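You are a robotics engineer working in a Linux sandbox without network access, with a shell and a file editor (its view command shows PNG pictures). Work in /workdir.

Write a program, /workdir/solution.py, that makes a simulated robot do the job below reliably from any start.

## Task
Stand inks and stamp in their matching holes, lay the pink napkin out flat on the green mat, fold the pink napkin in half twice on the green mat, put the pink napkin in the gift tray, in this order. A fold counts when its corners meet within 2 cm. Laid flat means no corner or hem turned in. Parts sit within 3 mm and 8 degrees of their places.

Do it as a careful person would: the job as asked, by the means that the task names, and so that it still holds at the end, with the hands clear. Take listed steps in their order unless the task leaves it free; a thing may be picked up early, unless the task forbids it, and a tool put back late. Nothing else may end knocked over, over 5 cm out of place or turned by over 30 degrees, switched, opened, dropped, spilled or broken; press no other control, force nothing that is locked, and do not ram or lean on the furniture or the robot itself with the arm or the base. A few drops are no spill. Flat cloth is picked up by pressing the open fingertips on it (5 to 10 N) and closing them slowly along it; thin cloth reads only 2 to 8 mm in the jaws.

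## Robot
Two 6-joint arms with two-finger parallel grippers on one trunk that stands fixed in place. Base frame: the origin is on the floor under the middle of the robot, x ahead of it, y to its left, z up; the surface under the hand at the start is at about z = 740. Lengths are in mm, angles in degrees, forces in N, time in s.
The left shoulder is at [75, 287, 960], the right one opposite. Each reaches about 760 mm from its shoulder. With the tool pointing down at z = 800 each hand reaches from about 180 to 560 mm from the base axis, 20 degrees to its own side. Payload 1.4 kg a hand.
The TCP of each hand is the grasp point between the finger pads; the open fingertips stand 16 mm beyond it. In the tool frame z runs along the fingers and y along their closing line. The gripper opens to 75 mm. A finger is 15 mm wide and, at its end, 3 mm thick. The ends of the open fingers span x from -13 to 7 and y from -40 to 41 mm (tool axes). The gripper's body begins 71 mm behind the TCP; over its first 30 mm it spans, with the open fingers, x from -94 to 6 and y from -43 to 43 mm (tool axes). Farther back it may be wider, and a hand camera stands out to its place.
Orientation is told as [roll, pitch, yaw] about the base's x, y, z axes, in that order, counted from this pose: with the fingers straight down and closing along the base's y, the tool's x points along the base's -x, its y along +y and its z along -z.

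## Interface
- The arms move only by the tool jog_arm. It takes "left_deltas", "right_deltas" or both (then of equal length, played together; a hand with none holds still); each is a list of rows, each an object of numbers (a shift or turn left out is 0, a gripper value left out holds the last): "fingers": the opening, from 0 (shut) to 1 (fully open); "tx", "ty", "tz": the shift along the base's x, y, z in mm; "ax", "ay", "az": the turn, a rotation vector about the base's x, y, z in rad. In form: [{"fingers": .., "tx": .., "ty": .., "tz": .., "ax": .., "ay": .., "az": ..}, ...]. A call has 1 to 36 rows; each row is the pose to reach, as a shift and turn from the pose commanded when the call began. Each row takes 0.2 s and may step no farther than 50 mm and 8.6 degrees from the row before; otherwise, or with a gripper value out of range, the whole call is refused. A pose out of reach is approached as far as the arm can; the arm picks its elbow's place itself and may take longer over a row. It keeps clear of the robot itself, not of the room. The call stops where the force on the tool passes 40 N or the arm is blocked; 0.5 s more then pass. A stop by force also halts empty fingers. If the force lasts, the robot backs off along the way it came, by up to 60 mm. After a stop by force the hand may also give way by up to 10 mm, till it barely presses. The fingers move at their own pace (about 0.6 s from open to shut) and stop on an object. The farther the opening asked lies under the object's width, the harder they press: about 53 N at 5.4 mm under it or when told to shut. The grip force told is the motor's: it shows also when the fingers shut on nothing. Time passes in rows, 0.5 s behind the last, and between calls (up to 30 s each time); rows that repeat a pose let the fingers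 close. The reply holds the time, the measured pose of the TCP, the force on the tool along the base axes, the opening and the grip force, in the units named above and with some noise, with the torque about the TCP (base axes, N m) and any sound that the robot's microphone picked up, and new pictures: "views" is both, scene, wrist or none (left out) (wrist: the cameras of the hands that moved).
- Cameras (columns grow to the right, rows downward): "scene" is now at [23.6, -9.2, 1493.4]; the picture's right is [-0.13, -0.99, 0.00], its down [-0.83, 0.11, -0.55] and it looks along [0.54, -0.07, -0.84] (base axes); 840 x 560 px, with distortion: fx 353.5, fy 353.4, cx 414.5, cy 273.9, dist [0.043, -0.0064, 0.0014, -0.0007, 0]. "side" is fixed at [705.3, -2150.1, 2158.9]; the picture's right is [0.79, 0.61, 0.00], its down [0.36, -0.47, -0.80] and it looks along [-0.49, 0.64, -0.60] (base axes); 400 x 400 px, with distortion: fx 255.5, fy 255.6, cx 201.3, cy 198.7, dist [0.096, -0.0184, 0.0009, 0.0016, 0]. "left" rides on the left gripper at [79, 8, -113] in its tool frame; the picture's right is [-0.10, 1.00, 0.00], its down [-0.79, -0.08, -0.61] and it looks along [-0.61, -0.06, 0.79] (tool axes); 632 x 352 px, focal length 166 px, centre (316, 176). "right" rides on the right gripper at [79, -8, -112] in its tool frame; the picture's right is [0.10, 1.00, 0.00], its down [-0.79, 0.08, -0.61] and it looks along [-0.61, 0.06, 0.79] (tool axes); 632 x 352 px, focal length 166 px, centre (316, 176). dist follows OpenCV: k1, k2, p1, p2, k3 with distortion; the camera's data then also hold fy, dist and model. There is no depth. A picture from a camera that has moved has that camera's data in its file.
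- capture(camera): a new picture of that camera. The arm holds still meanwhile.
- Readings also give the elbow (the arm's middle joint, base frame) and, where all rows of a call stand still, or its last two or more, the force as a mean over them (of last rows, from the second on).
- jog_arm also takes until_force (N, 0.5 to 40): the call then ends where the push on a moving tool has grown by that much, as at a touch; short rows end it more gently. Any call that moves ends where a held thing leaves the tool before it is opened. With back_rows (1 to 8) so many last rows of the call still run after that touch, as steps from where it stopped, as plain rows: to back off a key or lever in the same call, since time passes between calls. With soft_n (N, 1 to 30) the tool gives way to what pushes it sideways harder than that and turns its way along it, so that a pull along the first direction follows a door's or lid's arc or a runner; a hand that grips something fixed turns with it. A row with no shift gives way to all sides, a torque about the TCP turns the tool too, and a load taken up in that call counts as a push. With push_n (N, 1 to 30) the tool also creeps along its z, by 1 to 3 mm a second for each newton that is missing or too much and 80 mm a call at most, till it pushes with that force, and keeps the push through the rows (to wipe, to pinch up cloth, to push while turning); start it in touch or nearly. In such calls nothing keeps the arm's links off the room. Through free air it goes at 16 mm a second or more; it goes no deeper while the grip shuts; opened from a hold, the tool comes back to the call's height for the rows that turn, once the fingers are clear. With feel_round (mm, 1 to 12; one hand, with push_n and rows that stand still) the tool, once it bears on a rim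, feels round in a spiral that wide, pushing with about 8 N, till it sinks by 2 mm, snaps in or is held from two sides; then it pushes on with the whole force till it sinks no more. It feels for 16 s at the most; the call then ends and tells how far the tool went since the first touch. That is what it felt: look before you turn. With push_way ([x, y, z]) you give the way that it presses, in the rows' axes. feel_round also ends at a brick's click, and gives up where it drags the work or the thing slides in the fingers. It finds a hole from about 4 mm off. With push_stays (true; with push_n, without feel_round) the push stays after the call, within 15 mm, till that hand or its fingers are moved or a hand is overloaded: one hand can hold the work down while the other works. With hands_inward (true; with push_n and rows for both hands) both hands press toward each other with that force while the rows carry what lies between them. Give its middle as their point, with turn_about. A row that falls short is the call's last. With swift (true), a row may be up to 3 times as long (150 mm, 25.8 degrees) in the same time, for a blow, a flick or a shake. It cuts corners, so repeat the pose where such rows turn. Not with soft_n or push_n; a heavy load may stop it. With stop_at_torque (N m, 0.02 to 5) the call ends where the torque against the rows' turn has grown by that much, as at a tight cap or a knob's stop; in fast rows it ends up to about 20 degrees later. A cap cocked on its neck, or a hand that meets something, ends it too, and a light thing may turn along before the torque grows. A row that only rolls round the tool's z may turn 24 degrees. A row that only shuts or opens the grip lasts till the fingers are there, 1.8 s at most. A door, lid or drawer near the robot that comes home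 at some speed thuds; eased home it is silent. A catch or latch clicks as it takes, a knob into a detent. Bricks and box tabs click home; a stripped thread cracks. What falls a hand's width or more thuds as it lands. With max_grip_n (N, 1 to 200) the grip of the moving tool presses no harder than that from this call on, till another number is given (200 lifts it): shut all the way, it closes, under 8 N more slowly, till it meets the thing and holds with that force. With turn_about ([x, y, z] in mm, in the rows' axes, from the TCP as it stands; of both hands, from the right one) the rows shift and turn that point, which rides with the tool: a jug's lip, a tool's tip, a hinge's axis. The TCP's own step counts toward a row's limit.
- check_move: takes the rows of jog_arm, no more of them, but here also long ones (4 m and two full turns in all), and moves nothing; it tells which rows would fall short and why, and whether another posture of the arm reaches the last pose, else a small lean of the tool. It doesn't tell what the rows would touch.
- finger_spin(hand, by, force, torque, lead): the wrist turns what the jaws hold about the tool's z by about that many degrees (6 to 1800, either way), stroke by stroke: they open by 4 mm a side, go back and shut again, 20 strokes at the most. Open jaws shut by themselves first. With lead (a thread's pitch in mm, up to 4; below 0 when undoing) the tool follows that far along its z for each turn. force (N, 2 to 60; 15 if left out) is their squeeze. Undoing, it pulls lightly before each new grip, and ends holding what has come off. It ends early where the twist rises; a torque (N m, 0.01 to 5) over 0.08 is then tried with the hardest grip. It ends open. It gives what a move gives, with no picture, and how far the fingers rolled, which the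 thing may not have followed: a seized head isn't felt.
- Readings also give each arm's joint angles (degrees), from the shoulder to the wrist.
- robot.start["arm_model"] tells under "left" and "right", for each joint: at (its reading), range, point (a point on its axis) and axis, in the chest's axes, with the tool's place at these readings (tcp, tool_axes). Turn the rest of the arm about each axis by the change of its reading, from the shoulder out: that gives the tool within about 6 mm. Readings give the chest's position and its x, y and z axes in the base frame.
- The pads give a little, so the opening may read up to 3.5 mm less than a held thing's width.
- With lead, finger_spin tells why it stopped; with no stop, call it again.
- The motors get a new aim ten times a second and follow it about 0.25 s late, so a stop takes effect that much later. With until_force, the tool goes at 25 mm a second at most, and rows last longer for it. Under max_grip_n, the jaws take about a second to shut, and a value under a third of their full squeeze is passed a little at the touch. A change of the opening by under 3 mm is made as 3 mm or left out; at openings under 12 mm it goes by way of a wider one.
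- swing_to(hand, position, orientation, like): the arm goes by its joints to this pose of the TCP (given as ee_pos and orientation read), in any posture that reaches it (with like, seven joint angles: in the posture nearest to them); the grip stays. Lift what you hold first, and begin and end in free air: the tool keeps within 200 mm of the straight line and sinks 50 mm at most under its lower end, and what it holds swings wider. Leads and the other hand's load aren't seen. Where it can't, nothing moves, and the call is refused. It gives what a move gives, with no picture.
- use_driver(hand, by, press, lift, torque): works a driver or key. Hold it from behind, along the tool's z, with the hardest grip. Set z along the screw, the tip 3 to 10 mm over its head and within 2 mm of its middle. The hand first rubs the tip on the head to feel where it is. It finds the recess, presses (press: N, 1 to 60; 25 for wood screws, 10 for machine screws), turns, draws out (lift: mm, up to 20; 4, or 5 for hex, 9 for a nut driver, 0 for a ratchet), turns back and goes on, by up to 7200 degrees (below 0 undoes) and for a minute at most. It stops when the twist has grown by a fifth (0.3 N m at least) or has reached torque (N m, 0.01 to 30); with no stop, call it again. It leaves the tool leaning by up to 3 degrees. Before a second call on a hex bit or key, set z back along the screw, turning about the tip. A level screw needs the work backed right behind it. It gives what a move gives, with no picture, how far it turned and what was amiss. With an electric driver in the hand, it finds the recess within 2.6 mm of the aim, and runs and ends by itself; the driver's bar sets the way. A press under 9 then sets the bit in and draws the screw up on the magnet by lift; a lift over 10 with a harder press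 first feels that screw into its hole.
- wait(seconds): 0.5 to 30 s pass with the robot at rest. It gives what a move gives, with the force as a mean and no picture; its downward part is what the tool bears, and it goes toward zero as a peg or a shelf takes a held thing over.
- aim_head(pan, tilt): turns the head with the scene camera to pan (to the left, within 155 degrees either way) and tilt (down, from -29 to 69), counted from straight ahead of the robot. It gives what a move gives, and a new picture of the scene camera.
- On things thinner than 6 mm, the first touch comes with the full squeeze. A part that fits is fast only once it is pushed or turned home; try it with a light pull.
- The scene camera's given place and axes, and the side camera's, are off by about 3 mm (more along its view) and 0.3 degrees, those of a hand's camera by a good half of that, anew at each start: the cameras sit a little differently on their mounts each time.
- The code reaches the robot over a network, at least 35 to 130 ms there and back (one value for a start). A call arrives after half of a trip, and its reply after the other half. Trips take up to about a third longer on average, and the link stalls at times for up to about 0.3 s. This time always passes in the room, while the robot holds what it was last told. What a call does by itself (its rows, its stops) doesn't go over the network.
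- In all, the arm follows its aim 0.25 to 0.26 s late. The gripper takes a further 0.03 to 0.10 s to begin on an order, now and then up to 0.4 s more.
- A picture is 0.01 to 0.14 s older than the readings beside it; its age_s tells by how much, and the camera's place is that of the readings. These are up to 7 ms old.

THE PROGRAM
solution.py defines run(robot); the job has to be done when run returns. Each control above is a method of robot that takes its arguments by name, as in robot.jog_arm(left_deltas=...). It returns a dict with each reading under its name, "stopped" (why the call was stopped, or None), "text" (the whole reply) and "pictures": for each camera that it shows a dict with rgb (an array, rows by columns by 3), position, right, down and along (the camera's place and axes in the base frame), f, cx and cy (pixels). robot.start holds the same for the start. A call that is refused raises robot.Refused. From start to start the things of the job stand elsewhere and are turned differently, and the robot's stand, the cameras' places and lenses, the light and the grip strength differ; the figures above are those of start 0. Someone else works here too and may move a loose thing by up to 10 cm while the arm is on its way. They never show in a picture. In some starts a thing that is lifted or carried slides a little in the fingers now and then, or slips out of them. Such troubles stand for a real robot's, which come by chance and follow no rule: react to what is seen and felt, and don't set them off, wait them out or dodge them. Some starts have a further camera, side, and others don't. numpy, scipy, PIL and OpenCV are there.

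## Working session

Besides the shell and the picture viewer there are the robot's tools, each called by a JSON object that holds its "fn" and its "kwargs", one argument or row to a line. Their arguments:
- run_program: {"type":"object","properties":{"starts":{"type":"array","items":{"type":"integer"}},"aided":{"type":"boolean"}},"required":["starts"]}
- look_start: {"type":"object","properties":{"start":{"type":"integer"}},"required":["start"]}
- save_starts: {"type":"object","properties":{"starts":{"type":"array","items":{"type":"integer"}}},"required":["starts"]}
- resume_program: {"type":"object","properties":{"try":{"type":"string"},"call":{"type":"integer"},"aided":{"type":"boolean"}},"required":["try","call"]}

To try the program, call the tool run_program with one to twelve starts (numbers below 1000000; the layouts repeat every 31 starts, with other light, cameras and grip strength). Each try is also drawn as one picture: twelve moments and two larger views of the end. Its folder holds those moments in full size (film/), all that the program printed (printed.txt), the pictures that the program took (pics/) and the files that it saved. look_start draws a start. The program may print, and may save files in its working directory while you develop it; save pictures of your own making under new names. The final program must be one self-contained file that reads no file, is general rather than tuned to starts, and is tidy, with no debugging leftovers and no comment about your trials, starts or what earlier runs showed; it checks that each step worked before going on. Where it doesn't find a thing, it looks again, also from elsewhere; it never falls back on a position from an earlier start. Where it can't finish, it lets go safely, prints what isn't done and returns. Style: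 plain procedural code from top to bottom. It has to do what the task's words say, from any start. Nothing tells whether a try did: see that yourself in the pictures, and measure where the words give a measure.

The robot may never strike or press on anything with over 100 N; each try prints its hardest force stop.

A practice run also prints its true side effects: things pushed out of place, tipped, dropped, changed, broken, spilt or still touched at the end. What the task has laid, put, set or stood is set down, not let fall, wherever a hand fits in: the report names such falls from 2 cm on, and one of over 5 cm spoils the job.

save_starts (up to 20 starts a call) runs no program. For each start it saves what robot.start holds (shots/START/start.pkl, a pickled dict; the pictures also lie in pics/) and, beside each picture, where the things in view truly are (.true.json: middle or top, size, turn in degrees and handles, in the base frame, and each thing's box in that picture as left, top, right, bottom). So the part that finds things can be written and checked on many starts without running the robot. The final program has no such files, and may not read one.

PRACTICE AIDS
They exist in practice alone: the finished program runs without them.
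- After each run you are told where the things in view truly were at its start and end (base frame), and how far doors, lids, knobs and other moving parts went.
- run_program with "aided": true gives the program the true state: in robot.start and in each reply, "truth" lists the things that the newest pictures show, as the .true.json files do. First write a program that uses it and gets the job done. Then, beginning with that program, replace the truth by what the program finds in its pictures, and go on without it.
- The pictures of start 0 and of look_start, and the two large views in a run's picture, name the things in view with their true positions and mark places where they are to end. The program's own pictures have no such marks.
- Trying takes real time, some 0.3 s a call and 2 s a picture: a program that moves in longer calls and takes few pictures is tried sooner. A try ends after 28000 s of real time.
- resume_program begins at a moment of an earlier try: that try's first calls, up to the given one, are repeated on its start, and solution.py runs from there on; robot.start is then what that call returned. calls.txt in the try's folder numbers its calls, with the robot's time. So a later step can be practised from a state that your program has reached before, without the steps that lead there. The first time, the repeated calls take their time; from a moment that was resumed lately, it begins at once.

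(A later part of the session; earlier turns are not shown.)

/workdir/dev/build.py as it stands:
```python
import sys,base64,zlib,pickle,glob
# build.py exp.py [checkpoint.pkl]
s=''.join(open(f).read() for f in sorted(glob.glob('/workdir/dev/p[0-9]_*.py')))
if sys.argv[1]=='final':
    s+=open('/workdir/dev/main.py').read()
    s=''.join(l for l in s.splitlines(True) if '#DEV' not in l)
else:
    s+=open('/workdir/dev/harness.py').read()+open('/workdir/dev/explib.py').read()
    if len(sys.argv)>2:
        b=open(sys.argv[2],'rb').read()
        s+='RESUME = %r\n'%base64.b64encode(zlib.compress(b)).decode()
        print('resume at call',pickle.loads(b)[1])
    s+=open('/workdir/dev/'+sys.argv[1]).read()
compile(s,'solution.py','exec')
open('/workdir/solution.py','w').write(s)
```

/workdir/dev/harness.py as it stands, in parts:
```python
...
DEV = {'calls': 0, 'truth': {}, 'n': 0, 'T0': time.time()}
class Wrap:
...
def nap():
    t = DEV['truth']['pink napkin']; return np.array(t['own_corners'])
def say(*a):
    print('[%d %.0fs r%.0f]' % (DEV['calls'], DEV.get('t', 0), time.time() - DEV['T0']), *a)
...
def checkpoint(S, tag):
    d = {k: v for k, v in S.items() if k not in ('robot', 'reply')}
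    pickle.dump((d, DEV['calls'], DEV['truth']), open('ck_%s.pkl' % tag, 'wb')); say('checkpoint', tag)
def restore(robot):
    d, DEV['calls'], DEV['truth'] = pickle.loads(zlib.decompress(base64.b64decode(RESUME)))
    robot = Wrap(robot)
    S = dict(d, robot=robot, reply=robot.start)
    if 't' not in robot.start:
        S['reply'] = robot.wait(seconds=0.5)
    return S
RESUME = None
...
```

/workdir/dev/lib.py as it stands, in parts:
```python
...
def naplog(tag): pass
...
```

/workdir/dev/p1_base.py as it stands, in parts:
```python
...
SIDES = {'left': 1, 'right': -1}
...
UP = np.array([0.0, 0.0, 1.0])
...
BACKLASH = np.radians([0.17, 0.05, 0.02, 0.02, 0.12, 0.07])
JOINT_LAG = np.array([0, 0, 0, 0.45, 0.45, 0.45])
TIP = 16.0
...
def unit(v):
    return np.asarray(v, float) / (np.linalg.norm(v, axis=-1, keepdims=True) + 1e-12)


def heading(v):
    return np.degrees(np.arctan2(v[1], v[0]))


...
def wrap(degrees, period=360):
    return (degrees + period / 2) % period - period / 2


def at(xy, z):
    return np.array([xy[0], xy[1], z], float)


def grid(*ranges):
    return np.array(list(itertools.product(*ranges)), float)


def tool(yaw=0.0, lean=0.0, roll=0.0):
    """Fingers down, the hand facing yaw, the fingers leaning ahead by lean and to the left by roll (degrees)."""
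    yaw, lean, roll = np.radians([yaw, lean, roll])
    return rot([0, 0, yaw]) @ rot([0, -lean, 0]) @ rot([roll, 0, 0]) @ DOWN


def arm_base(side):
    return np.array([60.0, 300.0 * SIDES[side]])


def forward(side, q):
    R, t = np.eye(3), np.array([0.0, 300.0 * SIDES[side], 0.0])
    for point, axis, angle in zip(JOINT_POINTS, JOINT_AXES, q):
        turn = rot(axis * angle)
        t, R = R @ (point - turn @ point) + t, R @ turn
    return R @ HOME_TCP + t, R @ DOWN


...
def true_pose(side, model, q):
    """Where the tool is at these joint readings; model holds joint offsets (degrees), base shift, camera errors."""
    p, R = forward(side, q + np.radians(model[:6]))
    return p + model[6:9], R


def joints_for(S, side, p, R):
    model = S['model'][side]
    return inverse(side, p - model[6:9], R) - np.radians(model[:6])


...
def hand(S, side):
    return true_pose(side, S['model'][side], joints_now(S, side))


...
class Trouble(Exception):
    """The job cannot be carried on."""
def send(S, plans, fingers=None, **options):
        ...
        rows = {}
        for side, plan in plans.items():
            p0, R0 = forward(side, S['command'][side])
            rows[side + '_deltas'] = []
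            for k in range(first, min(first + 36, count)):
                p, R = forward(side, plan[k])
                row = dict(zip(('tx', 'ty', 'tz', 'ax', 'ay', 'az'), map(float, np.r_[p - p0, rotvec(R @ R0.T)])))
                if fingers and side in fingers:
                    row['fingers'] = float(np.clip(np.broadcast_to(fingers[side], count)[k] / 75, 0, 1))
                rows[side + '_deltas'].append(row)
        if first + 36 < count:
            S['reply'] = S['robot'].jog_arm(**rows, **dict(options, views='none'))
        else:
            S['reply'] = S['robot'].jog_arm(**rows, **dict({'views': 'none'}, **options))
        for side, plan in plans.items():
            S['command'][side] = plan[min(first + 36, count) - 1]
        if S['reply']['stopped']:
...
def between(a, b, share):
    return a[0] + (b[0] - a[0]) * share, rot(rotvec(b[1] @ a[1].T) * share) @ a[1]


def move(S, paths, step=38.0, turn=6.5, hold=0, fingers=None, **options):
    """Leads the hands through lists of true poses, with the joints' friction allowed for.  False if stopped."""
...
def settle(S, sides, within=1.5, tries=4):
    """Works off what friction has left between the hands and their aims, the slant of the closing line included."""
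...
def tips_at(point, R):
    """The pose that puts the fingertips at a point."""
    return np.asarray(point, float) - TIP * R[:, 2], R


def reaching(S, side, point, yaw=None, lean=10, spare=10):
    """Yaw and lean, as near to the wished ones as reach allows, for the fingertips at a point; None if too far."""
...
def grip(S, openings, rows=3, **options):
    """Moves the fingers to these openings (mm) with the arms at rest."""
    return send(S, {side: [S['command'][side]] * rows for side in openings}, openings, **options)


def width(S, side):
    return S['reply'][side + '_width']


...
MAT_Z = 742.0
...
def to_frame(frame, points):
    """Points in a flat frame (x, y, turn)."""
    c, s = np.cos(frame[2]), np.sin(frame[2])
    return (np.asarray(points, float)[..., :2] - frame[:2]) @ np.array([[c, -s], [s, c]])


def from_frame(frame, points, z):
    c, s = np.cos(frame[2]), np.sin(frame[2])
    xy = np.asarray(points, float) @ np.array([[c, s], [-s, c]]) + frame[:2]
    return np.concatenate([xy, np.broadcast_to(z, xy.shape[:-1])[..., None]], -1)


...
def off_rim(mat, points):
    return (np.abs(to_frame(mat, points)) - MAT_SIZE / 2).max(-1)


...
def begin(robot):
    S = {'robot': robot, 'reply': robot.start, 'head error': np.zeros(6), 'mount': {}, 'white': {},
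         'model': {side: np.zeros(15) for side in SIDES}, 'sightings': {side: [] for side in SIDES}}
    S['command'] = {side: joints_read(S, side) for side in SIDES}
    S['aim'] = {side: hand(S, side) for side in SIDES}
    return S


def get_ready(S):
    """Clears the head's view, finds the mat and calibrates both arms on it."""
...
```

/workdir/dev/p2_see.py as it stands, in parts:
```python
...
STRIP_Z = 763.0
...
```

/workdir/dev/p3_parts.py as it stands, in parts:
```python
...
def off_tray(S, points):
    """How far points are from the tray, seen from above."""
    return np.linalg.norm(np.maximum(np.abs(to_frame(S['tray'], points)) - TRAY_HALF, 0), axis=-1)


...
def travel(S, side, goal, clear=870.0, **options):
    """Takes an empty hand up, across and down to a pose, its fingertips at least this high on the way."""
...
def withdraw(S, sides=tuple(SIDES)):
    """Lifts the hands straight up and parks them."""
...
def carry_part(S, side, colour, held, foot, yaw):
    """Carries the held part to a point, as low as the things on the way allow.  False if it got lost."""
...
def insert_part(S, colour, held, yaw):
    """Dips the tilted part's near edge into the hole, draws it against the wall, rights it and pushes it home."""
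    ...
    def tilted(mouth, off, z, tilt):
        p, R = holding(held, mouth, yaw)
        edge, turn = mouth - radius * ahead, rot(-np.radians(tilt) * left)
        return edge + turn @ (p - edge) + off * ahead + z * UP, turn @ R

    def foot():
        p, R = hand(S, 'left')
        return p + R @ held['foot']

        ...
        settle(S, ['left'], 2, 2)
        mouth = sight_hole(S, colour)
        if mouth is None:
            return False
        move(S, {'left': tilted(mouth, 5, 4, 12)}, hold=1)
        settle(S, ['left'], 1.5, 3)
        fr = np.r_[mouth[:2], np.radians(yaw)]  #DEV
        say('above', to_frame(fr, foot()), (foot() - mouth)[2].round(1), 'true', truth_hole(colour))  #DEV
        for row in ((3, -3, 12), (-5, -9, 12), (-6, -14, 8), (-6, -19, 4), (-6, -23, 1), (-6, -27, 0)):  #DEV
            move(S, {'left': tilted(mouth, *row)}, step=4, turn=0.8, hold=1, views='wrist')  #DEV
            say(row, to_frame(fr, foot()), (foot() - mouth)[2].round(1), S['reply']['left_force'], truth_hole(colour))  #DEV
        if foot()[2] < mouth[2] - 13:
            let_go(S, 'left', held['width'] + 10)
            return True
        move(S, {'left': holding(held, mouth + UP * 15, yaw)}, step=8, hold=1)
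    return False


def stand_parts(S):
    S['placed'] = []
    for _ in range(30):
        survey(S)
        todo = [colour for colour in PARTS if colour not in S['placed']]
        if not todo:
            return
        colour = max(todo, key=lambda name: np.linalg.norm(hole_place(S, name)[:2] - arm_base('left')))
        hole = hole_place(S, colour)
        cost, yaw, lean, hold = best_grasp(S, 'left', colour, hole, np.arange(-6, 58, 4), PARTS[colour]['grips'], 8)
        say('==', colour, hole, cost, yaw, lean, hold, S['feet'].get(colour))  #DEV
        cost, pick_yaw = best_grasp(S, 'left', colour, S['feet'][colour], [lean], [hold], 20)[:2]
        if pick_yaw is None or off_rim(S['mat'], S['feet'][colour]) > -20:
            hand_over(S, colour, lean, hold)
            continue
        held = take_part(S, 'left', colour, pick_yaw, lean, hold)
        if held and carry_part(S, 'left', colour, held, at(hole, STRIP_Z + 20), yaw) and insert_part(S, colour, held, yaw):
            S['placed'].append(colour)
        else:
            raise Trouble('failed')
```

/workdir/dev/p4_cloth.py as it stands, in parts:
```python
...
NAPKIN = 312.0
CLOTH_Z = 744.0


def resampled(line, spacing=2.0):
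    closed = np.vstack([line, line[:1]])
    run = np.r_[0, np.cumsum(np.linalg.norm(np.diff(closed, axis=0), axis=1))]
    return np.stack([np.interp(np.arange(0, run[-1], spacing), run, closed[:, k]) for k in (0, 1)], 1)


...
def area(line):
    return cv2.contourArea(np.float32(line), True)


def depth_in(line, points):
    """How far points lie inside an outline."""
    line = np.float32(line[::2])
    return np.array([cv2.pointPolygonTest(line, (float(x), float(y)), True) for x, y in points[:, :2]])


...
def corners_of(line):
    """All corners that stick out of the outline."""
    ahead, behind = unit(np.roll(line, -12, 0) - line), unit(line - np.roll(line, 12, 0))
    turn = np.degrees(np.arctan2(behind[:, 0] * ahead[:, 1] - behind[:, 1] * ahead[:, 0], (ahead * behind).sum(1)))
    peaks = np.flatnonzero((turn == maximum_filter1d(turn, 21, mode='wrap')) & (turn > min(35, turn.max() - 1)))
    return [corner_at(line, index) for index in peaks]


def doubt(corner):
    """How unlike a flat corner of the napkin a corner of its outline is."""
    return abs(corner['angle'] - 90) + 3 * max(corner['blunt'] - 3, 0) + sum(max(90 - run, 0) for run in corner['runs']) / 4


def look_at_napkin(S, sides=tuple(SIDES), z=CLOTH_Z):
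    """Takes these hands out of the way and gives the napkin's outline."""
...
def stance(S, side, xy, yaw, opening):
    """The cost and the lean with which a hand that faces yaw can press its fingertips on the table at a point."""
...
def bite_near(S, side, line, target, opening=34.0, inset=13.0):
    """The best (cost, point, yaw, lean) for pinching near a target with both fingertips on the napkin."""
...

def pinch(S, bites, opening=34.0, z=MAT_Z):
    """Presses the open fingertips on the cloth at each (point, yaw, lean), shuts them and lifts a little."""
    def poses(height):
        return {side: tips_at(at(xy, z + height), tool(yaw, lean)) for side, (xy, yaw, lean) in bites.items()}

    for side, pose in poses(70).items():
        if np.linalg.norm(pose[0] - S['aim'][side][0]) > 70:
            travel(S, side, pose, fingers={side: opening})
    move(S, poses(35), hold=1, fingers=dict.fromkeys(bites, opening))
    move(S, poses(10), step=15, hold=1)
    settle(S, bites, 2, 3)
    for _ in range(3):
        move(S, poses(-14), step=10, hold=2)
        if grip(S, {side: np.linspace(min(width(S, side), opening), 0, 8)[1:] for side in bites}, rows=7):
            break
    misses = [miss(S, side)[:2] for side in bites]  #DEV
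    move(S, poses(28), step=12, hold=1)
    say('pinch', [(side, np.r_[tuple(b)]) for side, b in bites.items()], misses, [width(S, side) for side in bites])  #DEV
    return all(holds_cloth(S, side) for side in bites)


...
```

View /tmp/a.png

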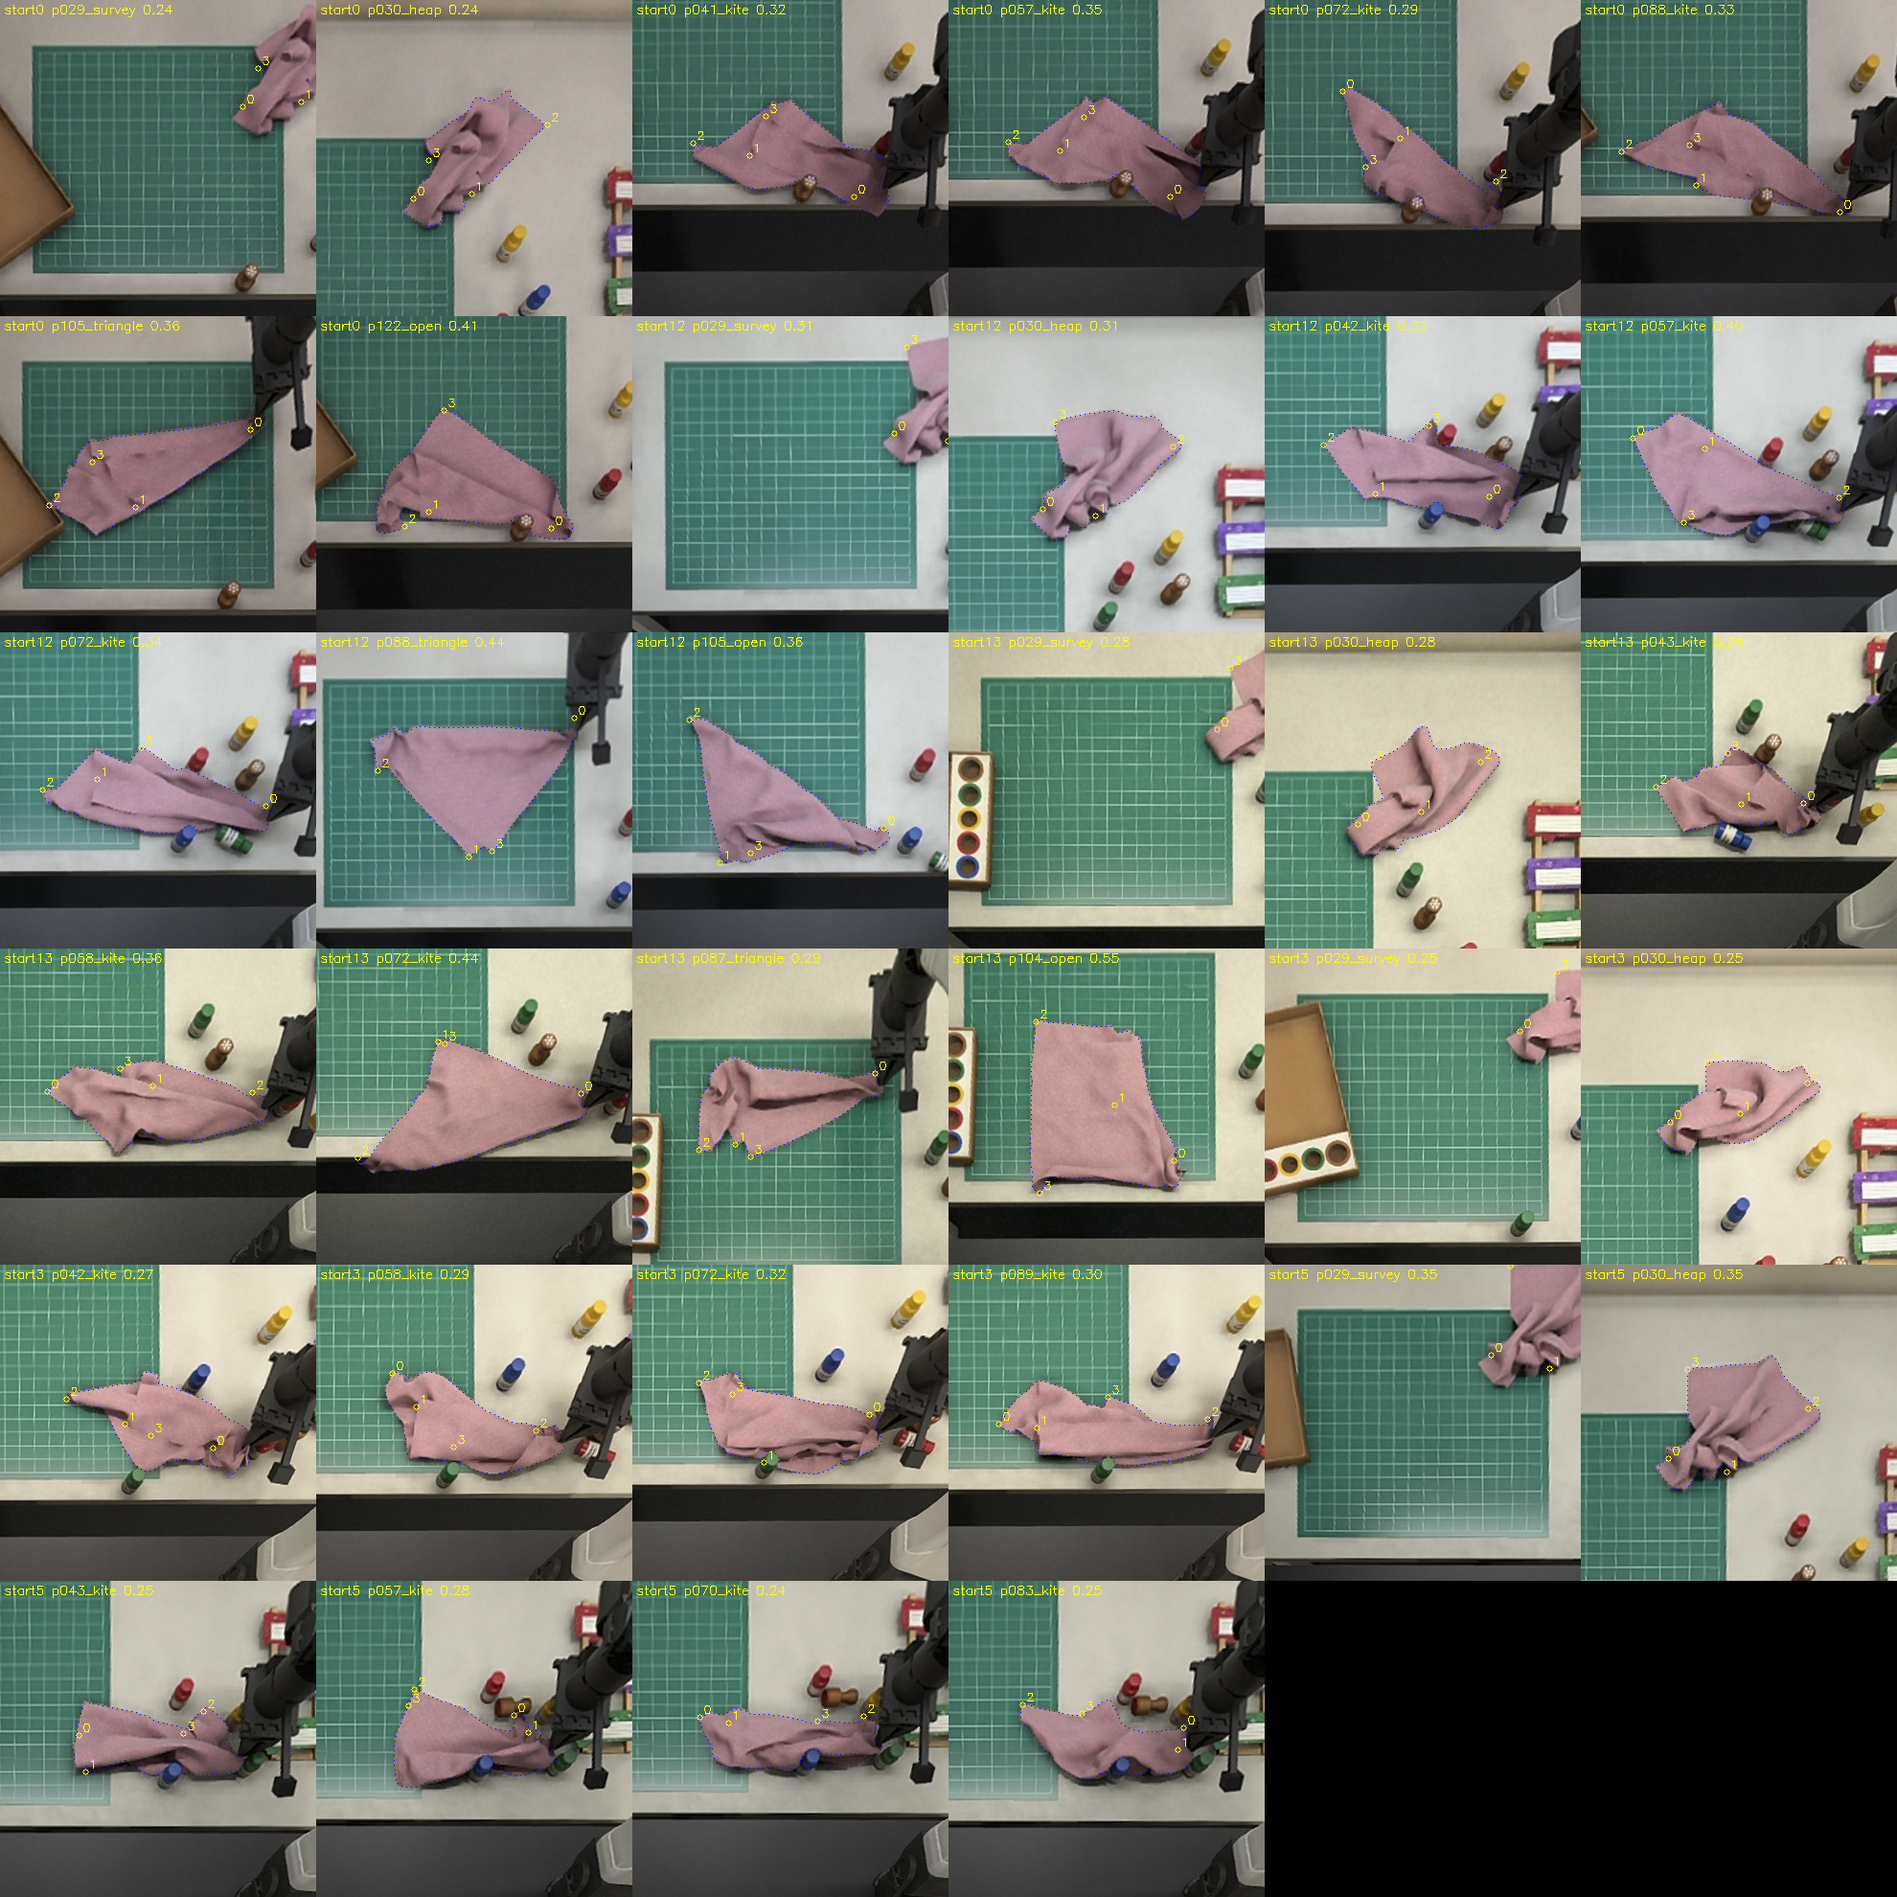

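```bash
cd /workdir; python3 - <<'E'
s=open('dev/p4_cloth.py').read()
i=s.index("def pinch(S, bites")
s=s[:i]+'''def pressing(S, side, pose, force):
    """The pose to aim at so that the fingertips press straight down with a force where this pose puts them."""
    q = joints_for(S, side, *pose)
    heights = [p[2] + TIP * R[2, 2] for p, R in (forward(side, q + change) for change in 1e-3 * np.eye(7, 6))]
    return true_pose(side, S['model'][side], q - force * (np.array(heights[:6]) - heights[6]) / STIFFNESS)


def pinch(S, bites, opening=34.0, z=MAT_Z):
    """Presses the open fingertips on the cloth at each (point, yaw, lean), shuts them and lifts a little."""
    def poses(height):
        return {side: tips_at(at(xy, z + height), tool(yaw, lean)) for side, (xy, yaw, lean) in bites.items()}

    for side, pose in poses(70).items():
        if np.linalg.norm(pose[0] - S['aim'][side][0]) > 70:
            travel(S, side, pose, fingers={side: opening})
    move(S, poses(35), hold=1, fingers=dict.fromkeys(bites, opening))
    move(S, poses(10), step=15, hold=1)
    settle(S, bites, 2, 3)
    for _ in range(3):
        move(S, {side: [pose, pressing(S, side, pose, S.get('force', 6.0))] for side, pose in poses(0).items()}, step=10, hold=2)
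        pressed = [np.r_[tips(S, side) - bites[side][0], S['reply'][side + '_force'][2]] for side in bites]  #DEV
        if grip(S, {side: np.linspace(min(width(S, side), opening), 0, 8)[1:] for side in bites}, rows=7):
            break
    misses = [tips(S, side) - bites[side][0] for side in bites]  #DEV
    move(S, {side: [pose, poses(28)[side]] for side, pose in poses(4).items()}, step=12, hold=1)
    say('pinch', [(side, np.r_[tuple(b)]) for side, b in bites.items()], pressed, misses, [width(S, side) for side in bites])  #DEV
    return all(holds_cloth(S, side) for side in bites)


def holds_cloth(S, side):
    return 0.5 < width(S, side) < 25


def tips(S, side):
    p, R = hand(S, side)
    return (p + TIP * R[:, 2])[:2]


def aloft(S, side, xy, z, yaw=None, lean=2):
    """The pose with the fingertips at a point, or as near to it as the arm reaches."""
    xy = np.array(xy[:2], float)
    while not (found := reaching(S, side, at(xy, z), yaw, lean, 6)):
        xy -= 5 * unit(xy - arm_base(side) - 450 * unit(xy - arm_base(side)))
    return tips_at(at(xy, z), tool(*found))


def frames_round(S, turns):
    return grid(np.arange(230, 720, 5), S['mat'][1] + np.arange(-420, 150, 5), np.radians(turns))


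def in_frames(frames, points):
    """The same points laid out in each of many frames."""
    c, s = np.cos(frames[:, 2:]), np.sin(frames[:, 2:])
    u, v = np.array(points, float).T
    return np.dstack([frames[:, :1] + c * u - s * v, frames[:, 1:2] + s * u + c * v])


def best_frame(S, frames, footprint, reaches, extra=0.0):
    """Of these frames, the one where a footprint is clear of the tray and these (side, point, limit) are in reach."""
    covered = in_frames(frames, resampled(np.array(footprint, float), 25))
    gaps = off_tray(S, covered)
    cost = extra + 2 * np.maximum(S['mat'][:2] + [-205, -420] - covered, 0).max((1, 2))
    cost += 0.3 * np.maximum(25 - gaps.min(1), 0) ** 2 + 40 * (gaps < 1).sum(1)
    for side, point, limit in reaches:
        point = in_frames(frames, [point])[:, 0]
        far = np.linalg.norm(point - arm_base(side), axis=1)
        cost += np.maximum(far - limit, 0) ** 2 / 100 + np.maximum(260 - far, 0) + np.maximum(265 - point[:, 0], 0)
    return frames[cost.argmin()]


def lay(S, frame, length, yaws, half=0.0, slack=0.0):
    """Lifts the held napkin clear and lays it down so that it trails from the frame's origin along its x.

    Two hands keep half to either side of that line; they part by up to slack more, till the napkin is taut.
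    """
    def point(side, ahead):
        return from_frame(frame, [ahead, SIDES[side] * np.sign(np.cos(frame[2])) * half], 0)[:2]

    def stage(ahead, z):
        return {side: aloft(S, side, point(side, ahead), z, yaw) for side, yaw in yaws.items()}

    top, run = MAT_Z + length + 12, length + 90
    while run > length and not all(point(side, run)[0] > 250 and reaching(S, side, at(point(side, run), top), yaw, 2, 6)
                                   for side, yaw in yaws.items()):
        run -= 5
    start, rise = stage(run, top), {}
    for side in yaws:
        (p, R), (far, turned) = S['aim'][side], start[side]
        half_way = between((p + TIP * R[:, 2], R), (far + TIP * turned[:, 2], turned), 0.4)
        rise[side] = [(p + UP * 50, R), aloft(S, side, half_way[0], MAT_Z + 0.65 * length, heading(half_way[1][:, 1]) - 90),
                      start[side]]
    if not move(S, rise, step=32, hold=3):
        return False
    settle(S, yaws, 4, 1)
    for _ in range(int(slack / 7)):
        half += 7
        move(S, stage(run, top), hold=1)
        settle(S, yaws, 4, 1)
        reached = np.linalg.norm(tips(S, 'left') - tips(S, 'right')) / 2
        say('stretch', round(half), round(reached), [S['reply'][side + '_force'][1] for side in SIDES], [width(S, side) for side in SIDES])  #DEV
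        if reached < half - 7:
            half = reached
            break
    naplog('up run %d' % run)  #DEV
    late = 0.6 * (run - length)
    stages = [stage(late + (run - late) * share, MAT_Z + 24 + (top - MAT_Z - 24) * share) for share in (0.8, 0.6, 0.4, 0.2, 0)]
    stages.append(stage(0, MAT_Z + 16))
    return (move(S, {side: [poses[side] for poses in stages] for side in yaws}, step=26, hold=1)
            and all(holds_cloth(S, side) for side in yaws))


def release(S, sides=tuple(SIDES), opening=40.0):
    """Sets down the cloth that these hands pinch and lets it go."""
    def heights(z):
        return {side: (at(S['aim'][side][0], z - TIP * S['aim'][side][1][2, 2]), S['aim'][side][1]) for side in sides}

    sides = [side for side in sides if holds_cloth(S, side)]
    if sides:
        move(S, heights(MAT_Z + 6), step=14, hold=1)
        grip(S, dict.fromkeys(sides, opening))
        move(S, heights(MAT_Z + 70), step=22)


# ---------------------------------------------------------------- laying the napkin out flat

def trail_from_corner(S, line):
    """Lays the napkin along its diagonal from a corner in the right hand.  Gives the outline, or None."""
    options = [(doubt(corner) / 2, corner['tip']) for corner in corners_of(line)]
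    for count in range(3):
        bites = [(cost, bite_near(S, 'right', line, target)) for cost, target in sorted(options, key=lambda o: o[0])[:5]]
        cost, (effort, *bite) = min(bites, key=lambda entry: entry[0] + entry[1][0])
        if effort == np.inf:
            raise Trouble('the napkin is out of reach')
        frame = best_frame(S, frames_round(S, np.arange(40, 101, 10)), [(0, 0), (260, -110), (430, 0), (260, 110)],
                           [('right', (0, 0), 350), ('right', (490, 0), 590), ('left', (270, -60), 500)])
        if not (pinch(S, {'right': bite}) and lay(S, frame, 400, {'right': None})):
            return None
        S['tag'] = 'kite'  #DEV
        line = look_at_napkin(S, ['left'])
        far = np.linalg.norm(line - tips(S, 'right'), axis=1)
        say('kite', frame, far.max())  #DEV
        if far.max() > 365 - 20 * count or count == 2:
            return line
        release(S)
        options = [(0, line[far.argmax()])]


def open_out(S, line):
    """Works the hands to the ends of one edge of a heaped napkin, or near them, and lays it from there."""
    line = trail_from_corner(S, line)
    if line is None:
        return
    held = tips(S, 'right')
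    way = unit(line[np.linalg.norm(line - held, axis=1).argmax()] - held)
    options = []
    for corner in corners_of(line):
        ahead, aside = to_frame(np.r_[held, np.radians(heading(way))], line[corner['index']])
        if ahead > 150 and abs(aside) > 25:
            effort, *bite = bite_near(S, 'left', line, line[corner['index']])
            cost = effort + abs(np.hypot(ahead, aside) - 285) / 2 + max(corner['angle'] - 95, 0) / 3 - min(abs(aside), 100) / 4
            options.append((cost, bite))
            say('shoulder', line[corner['index']], round(ahead), round(aside), round(corner['angle']), effort, cost)  #DEV
    cost, bite = min(options, key=lambda option: option[0], default=(np.inf, None))
    if cost < np.inf and pinch(S, {'left': bite}):
        frames = frames_round(S, np.arange(160, 201, 10))
        frame = best_frame(S, frames, [(0, -160), (310, -160), (310, 160), (0, 160)],
                           [('left', (0, -140), 580), ('right', (0, 140), 580), ('left', (370, -140), 520), ('right', (370, 140), 520)],
                           np.abs(np.degrees(frames[:, 2]) - 180))
        half = np.linalg.norm(tips(S, 'left') - tips(S, 'right')) / 2
        say('lay', frame, half)  #DEV
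        lay(S, frame, 290, dict.fromkeys(SIDES, np.degrees(frame[2]) - 180), min(half, 140) - 10, 70)


def best_edge(line):
    """The (doubt, left corner, right corner) of the near or far edge of the napkin that lies most open."""
    best = (np.inf, None, None)
    for first, second in itertools.permutations(corners_of(line), 2):
        chord = second['tip'] - first['tip']
        stretch = np.roll(line, -first['index'], 0)[:(second['index'] - first['index']) % len(line)]
        bulge = np.abs((stretch - first['tip']) @ unit([chord[1], -chord[0]])).max()
        cost = doubt(first) + doubt(second) + abs(np.linalg.norm(chord) - NAPKIN) + 2 * max(bulge - 5, 0)
        if abs(chord[1]) > 0.75 * np.linalg.norm(chord) and cost < best[0]:
            best = (cost, second, first) if chord[1] > 0 else (cost, first, second)
    return best


def spread(S, line, left, right):
    """Takes the napkin by two neighbouring corners and lays it flat on the mat, clear of the tray."""
    P = S['P']  #DEV
    opening, margin_, e = P['opening'], P['margin'], P['e']  #DEV
    along = unit(left['tip'] - right['tip'])
    ahead = np.array([along[1], -along[0]])
    way = np.sign((line.mean(0) - left['tip']) @ ahead)
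    bites = {}
    for side, corner in (('left', left), ('right', right)):
        spot = corner['tip'] + (way * e - 3) * ahead - SIDES[side] * (opening / 2 + margin_) * along
        for _ in range(12):
            if depth_in(line, spot + 3 * ahead + np.outer([-1, 1], along) * opening / 2).min() > min(e, margin_) - 2:
                break
            spot = spot + 2 * (way * ahead - SIDES[side] * along)
        effort, lean = stance(S, side, spot, heading(ahead), opening)
        if lean is None:
            return False
        bites[side] = spot, heading(ahead), lean
    half = np.linalg.norm(bites['left'][0] - bites['right'][0]) / 2
    sheet = [(-e, -156), (312 - e, -156), (312 - e, 156), (-e, 156)]
    frames = frames_round(S, 90 - 90 * way + np.arange(-12, 13, 6))
    extra = 4 * np.maximum(off_rim(S['mat'], in_frames(frames, sheet)) + 10, 0).max(1) + np.abs(np.sin(frames[:, 2])) * 30
    frame = best_frame(S, frames, sheet, [(side, (u, sign * way * half), limit) for side, sign in SIDES.items()
                                          for u, limit in ((0, 560), (370, 640))], extra)
    yaw = wrap(np.degrees(frame[2]), 180)
    say('spread', way, frame, half, P)  #DEV
    if not pinch(S, bites, opening):
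        return False
    half += P['taut'] - opening / 2
    if not lay(S, frame, NAPKIN - e, dict.fromkeys(SIDES, yaw), half):
        return False
    say('spacing', half, np.linalg.norm(tips(S, 'left') - tips(S, 'right')) / 2)  #DEV

    def poses(out, z, force=0):
        spots = {side: from_frame(frame, [0, sign * way * (half + out)], 0) for side, sign in SIDES.items()}
        return {side: pressing(S, side, aloft(S, side, spot, MAT_Z + z, yaw), force) for side, spot in spots.items()}

    if P['mode'] == 'drop':  #DEV
        move(S, poses(0, 5), step=8, hold=1)  #DEV
        grip(S, dict.fromkeys(SIDES, opening + 6))  #DEV
        move(S, poses(0, 60), step=20)  #DEV
        return True  #DEV
    move(S, poses(-P['in'], 0, P['press']), step=8, hold=1)
    move(S, poses(P['out'], 0, P['press']), step=(P['out'] + P['in']) / 5.5, fingers=dict.fromkeys(SIDES, np.linspace(0, opening + 4, 7)[1:].tolist() + [opening + 4] * 30), hold=2)
    say('spacing', half + P['out'], np.linalg.norm(tips(S, 'left') - tips(S, 'right')) / 2)  #DEV
    move(S, poses(P['out'], 60), step=20)
    return True
'''
s=s.replace("CLOTH_Z = 744.0\n","CLOTH_Z = 744.0\n")
open('dev/p4_cloth.py','w').write(s)
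s=open('dev/p1_base.py').read()
s=s.replace("JOINT_LAG =","STIFFNESS = np.array([80, 80, 80, 10, 10, 10.0])\nJOINT_LAG =")
s=s.replace("""                    row['fingers'] = float(np.clip(np.broadcast_to(fingers[side], count)[k] / 75, 0, 1))""","""                    openings = np.atleast_1d(fingers[side])
                    row['fingers'] = float(np.clip(openings[min(k, len(openings) - 1)] / 75, 0, 1))""")
open('dev/p1_base.py','w').write(s)
s=open('dev/p4_cloth.py').read()
s=s.replace("np.linspace(0, opening + 4, 7)[1:].tolist() + [opening + 4] * 30","np.linspace(0, opening + 4, 7)[1:]")
open('dev/p4_cloth.py','w').write(s)
s=open('dev/p3_parts.py').read()
a=s.index("        for row in ((3, -3, 12)");b=s.index("        if foot()[2] < mouth[2] - 13:")
s=s[:a]+"""        for row in ((3, -3, 12), (-4, -9, 12), (-4, -14, 8), (-3, -19, 4), (-2, -23, 1), (-1, -27, 0)):
            move(S, {'left': tilted(mouth, *row)}, step=4, turn=0.8, hold=1)
            say(row, to_frame(fr, foot()), (foot() - mouth)[2].round(1), S['reply']['left_force'])  #DEV
"""+s[b:]
s=s.replace("""        if held and carry_part(S, 'left', colour, held, at(hole, STRIP_Z + 20), yaw) and insert_part(S, colour, held, yaw):
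            S['placed'].append(colour)
        else:
            raise Trouble('failed')
""","""        if held is None:
            continue
        if carry_part(S, 'left', colour, held, at(hole, STRIP_Z + 20), yaw) and insert_part(S, colour, held, yaw):
            S['placed'].append(colour)
        else:
            raise Trouble('failed')
""")
s=s.replace("        colour = max(todo, key","        if any(colour not in S['feet'] for colour in todo):\n            raise Trouble('a part is not in view')\n        colour = max(todo, key")
open('dev/p3_parts.py','w').write(s)
E
cat > dev/exp14.py <<'E'
import traceback
def flat_errors(S):
    C=nap()[:,:2];return np.array([np.linalg.norm(C[k]-C[k-1]) for k in range(4)]+[np.linalg.norm(C[0]-C[2]),np.linalg.norm(C[1]-C[3])])
def run(robot):
    if RESUME: S=restore(robot)
    else:
        S=begin(Wrap(robot));get_ready(S);checkpoint(S,'ready')
        try: stand_parts(S)
        except Exception: print(traceback.format_exc());grip(S,dict.fromkeys(SIDES,50));withdraw(S)
        S['heap']=[];checkpoint(S,'parts')
    rng=np.random.default_rng(int(S['tray'][0]*100));spreads=0
    try:
        S['tag']='heap'
        for k in range(12):
            line=look_at_napkin(S);cost,a,b=best_edge(line);say('RESULT',S['tag'],flat_errors(S),'edge',round(min(cost,999)),area(line)/312**2)
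            checkpoint(S,'k%d'%k)
            if cost<80:
                S['P']=dict(opening=rng.choice([28,36]),margin=rng.choice([11,15]),e=rng.choice([9,14]),taut=rng.choice([6,14]),mode=rng.choice(['drop','press','press']),press=rng.choice([2,4]),out=rng.choice([12,22]))
                S['P']={k:v.item() for k,v in S['P'].items()};S['P']['in']=6
                say('ok',spread(S,line,a,b));S['tag']='spread'
            else: open_out(S,line);S['tag']='open'
            release(S)
        look_at_napkin(S);say('RESULT',S['tag'],flat_errors(S))
    except Exception: print(traceback.format_exc())
    print(' \n'*1100)
E
python3 dev/build.py exp14.py; python3 dev/mock.py runs/021_start3/ck_ready.pkl runs/021_start3/p030*.pkl runs/022_start12/p072*.pkl runs/010_start2/p099_head_.pkl runs/022_start3/p030*.pkl  2>&1 | grep -v "^ $" | cut -c1-200 | head -50
```

```text
[30 0s r0] heap open 0.25 top 797.0 [[602, -212, 744], [616, -328, 746], [668, -441, 741], [701, -274, 741]] 
[30 0s r0] RESULT heap [116.8 116.8 124.4 170.2 238.3 100.7] edge 165 0.24592335210859523
[30 0s r0] checkpoint k0
[39 15s r1] pinch [('right', array([ 592.1, -225.9,   26.9,   12. ]))] [array([-35.3,  -6.1,   0. ])] [array([-35.3,  -6.1])] [1.5]
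[41 21s r1] up run 490 open 0.25 top 797.0 [[602, -212, 744], [616, -328, 746], [668, -441, 741], [701, -274, 741]] 
[43 27s r1] kite open 0.25 top 797.0 [[602, -212, 744], [616, -328, 746], [668, -441, 741], [701, -274, 741]] 
Traceback (most recent call last):
  File "solution.py", line 1477, in run
    else: open_out(S,line);S['tag']='open'
          ~~~~~~~~^^^^^^^^
  File "solution.py", line 1319, in open_out
    line = trail_from_corner(S, line)
  File "solution.py", line 1308, in trail_from_corner
    line = look_at_napkin(S, ['left'])
  File "solution.py", line 1131, in look_at_napkin
    raise Trouble('the napkin is not in view')
Trouble: the napkin is not in view
```

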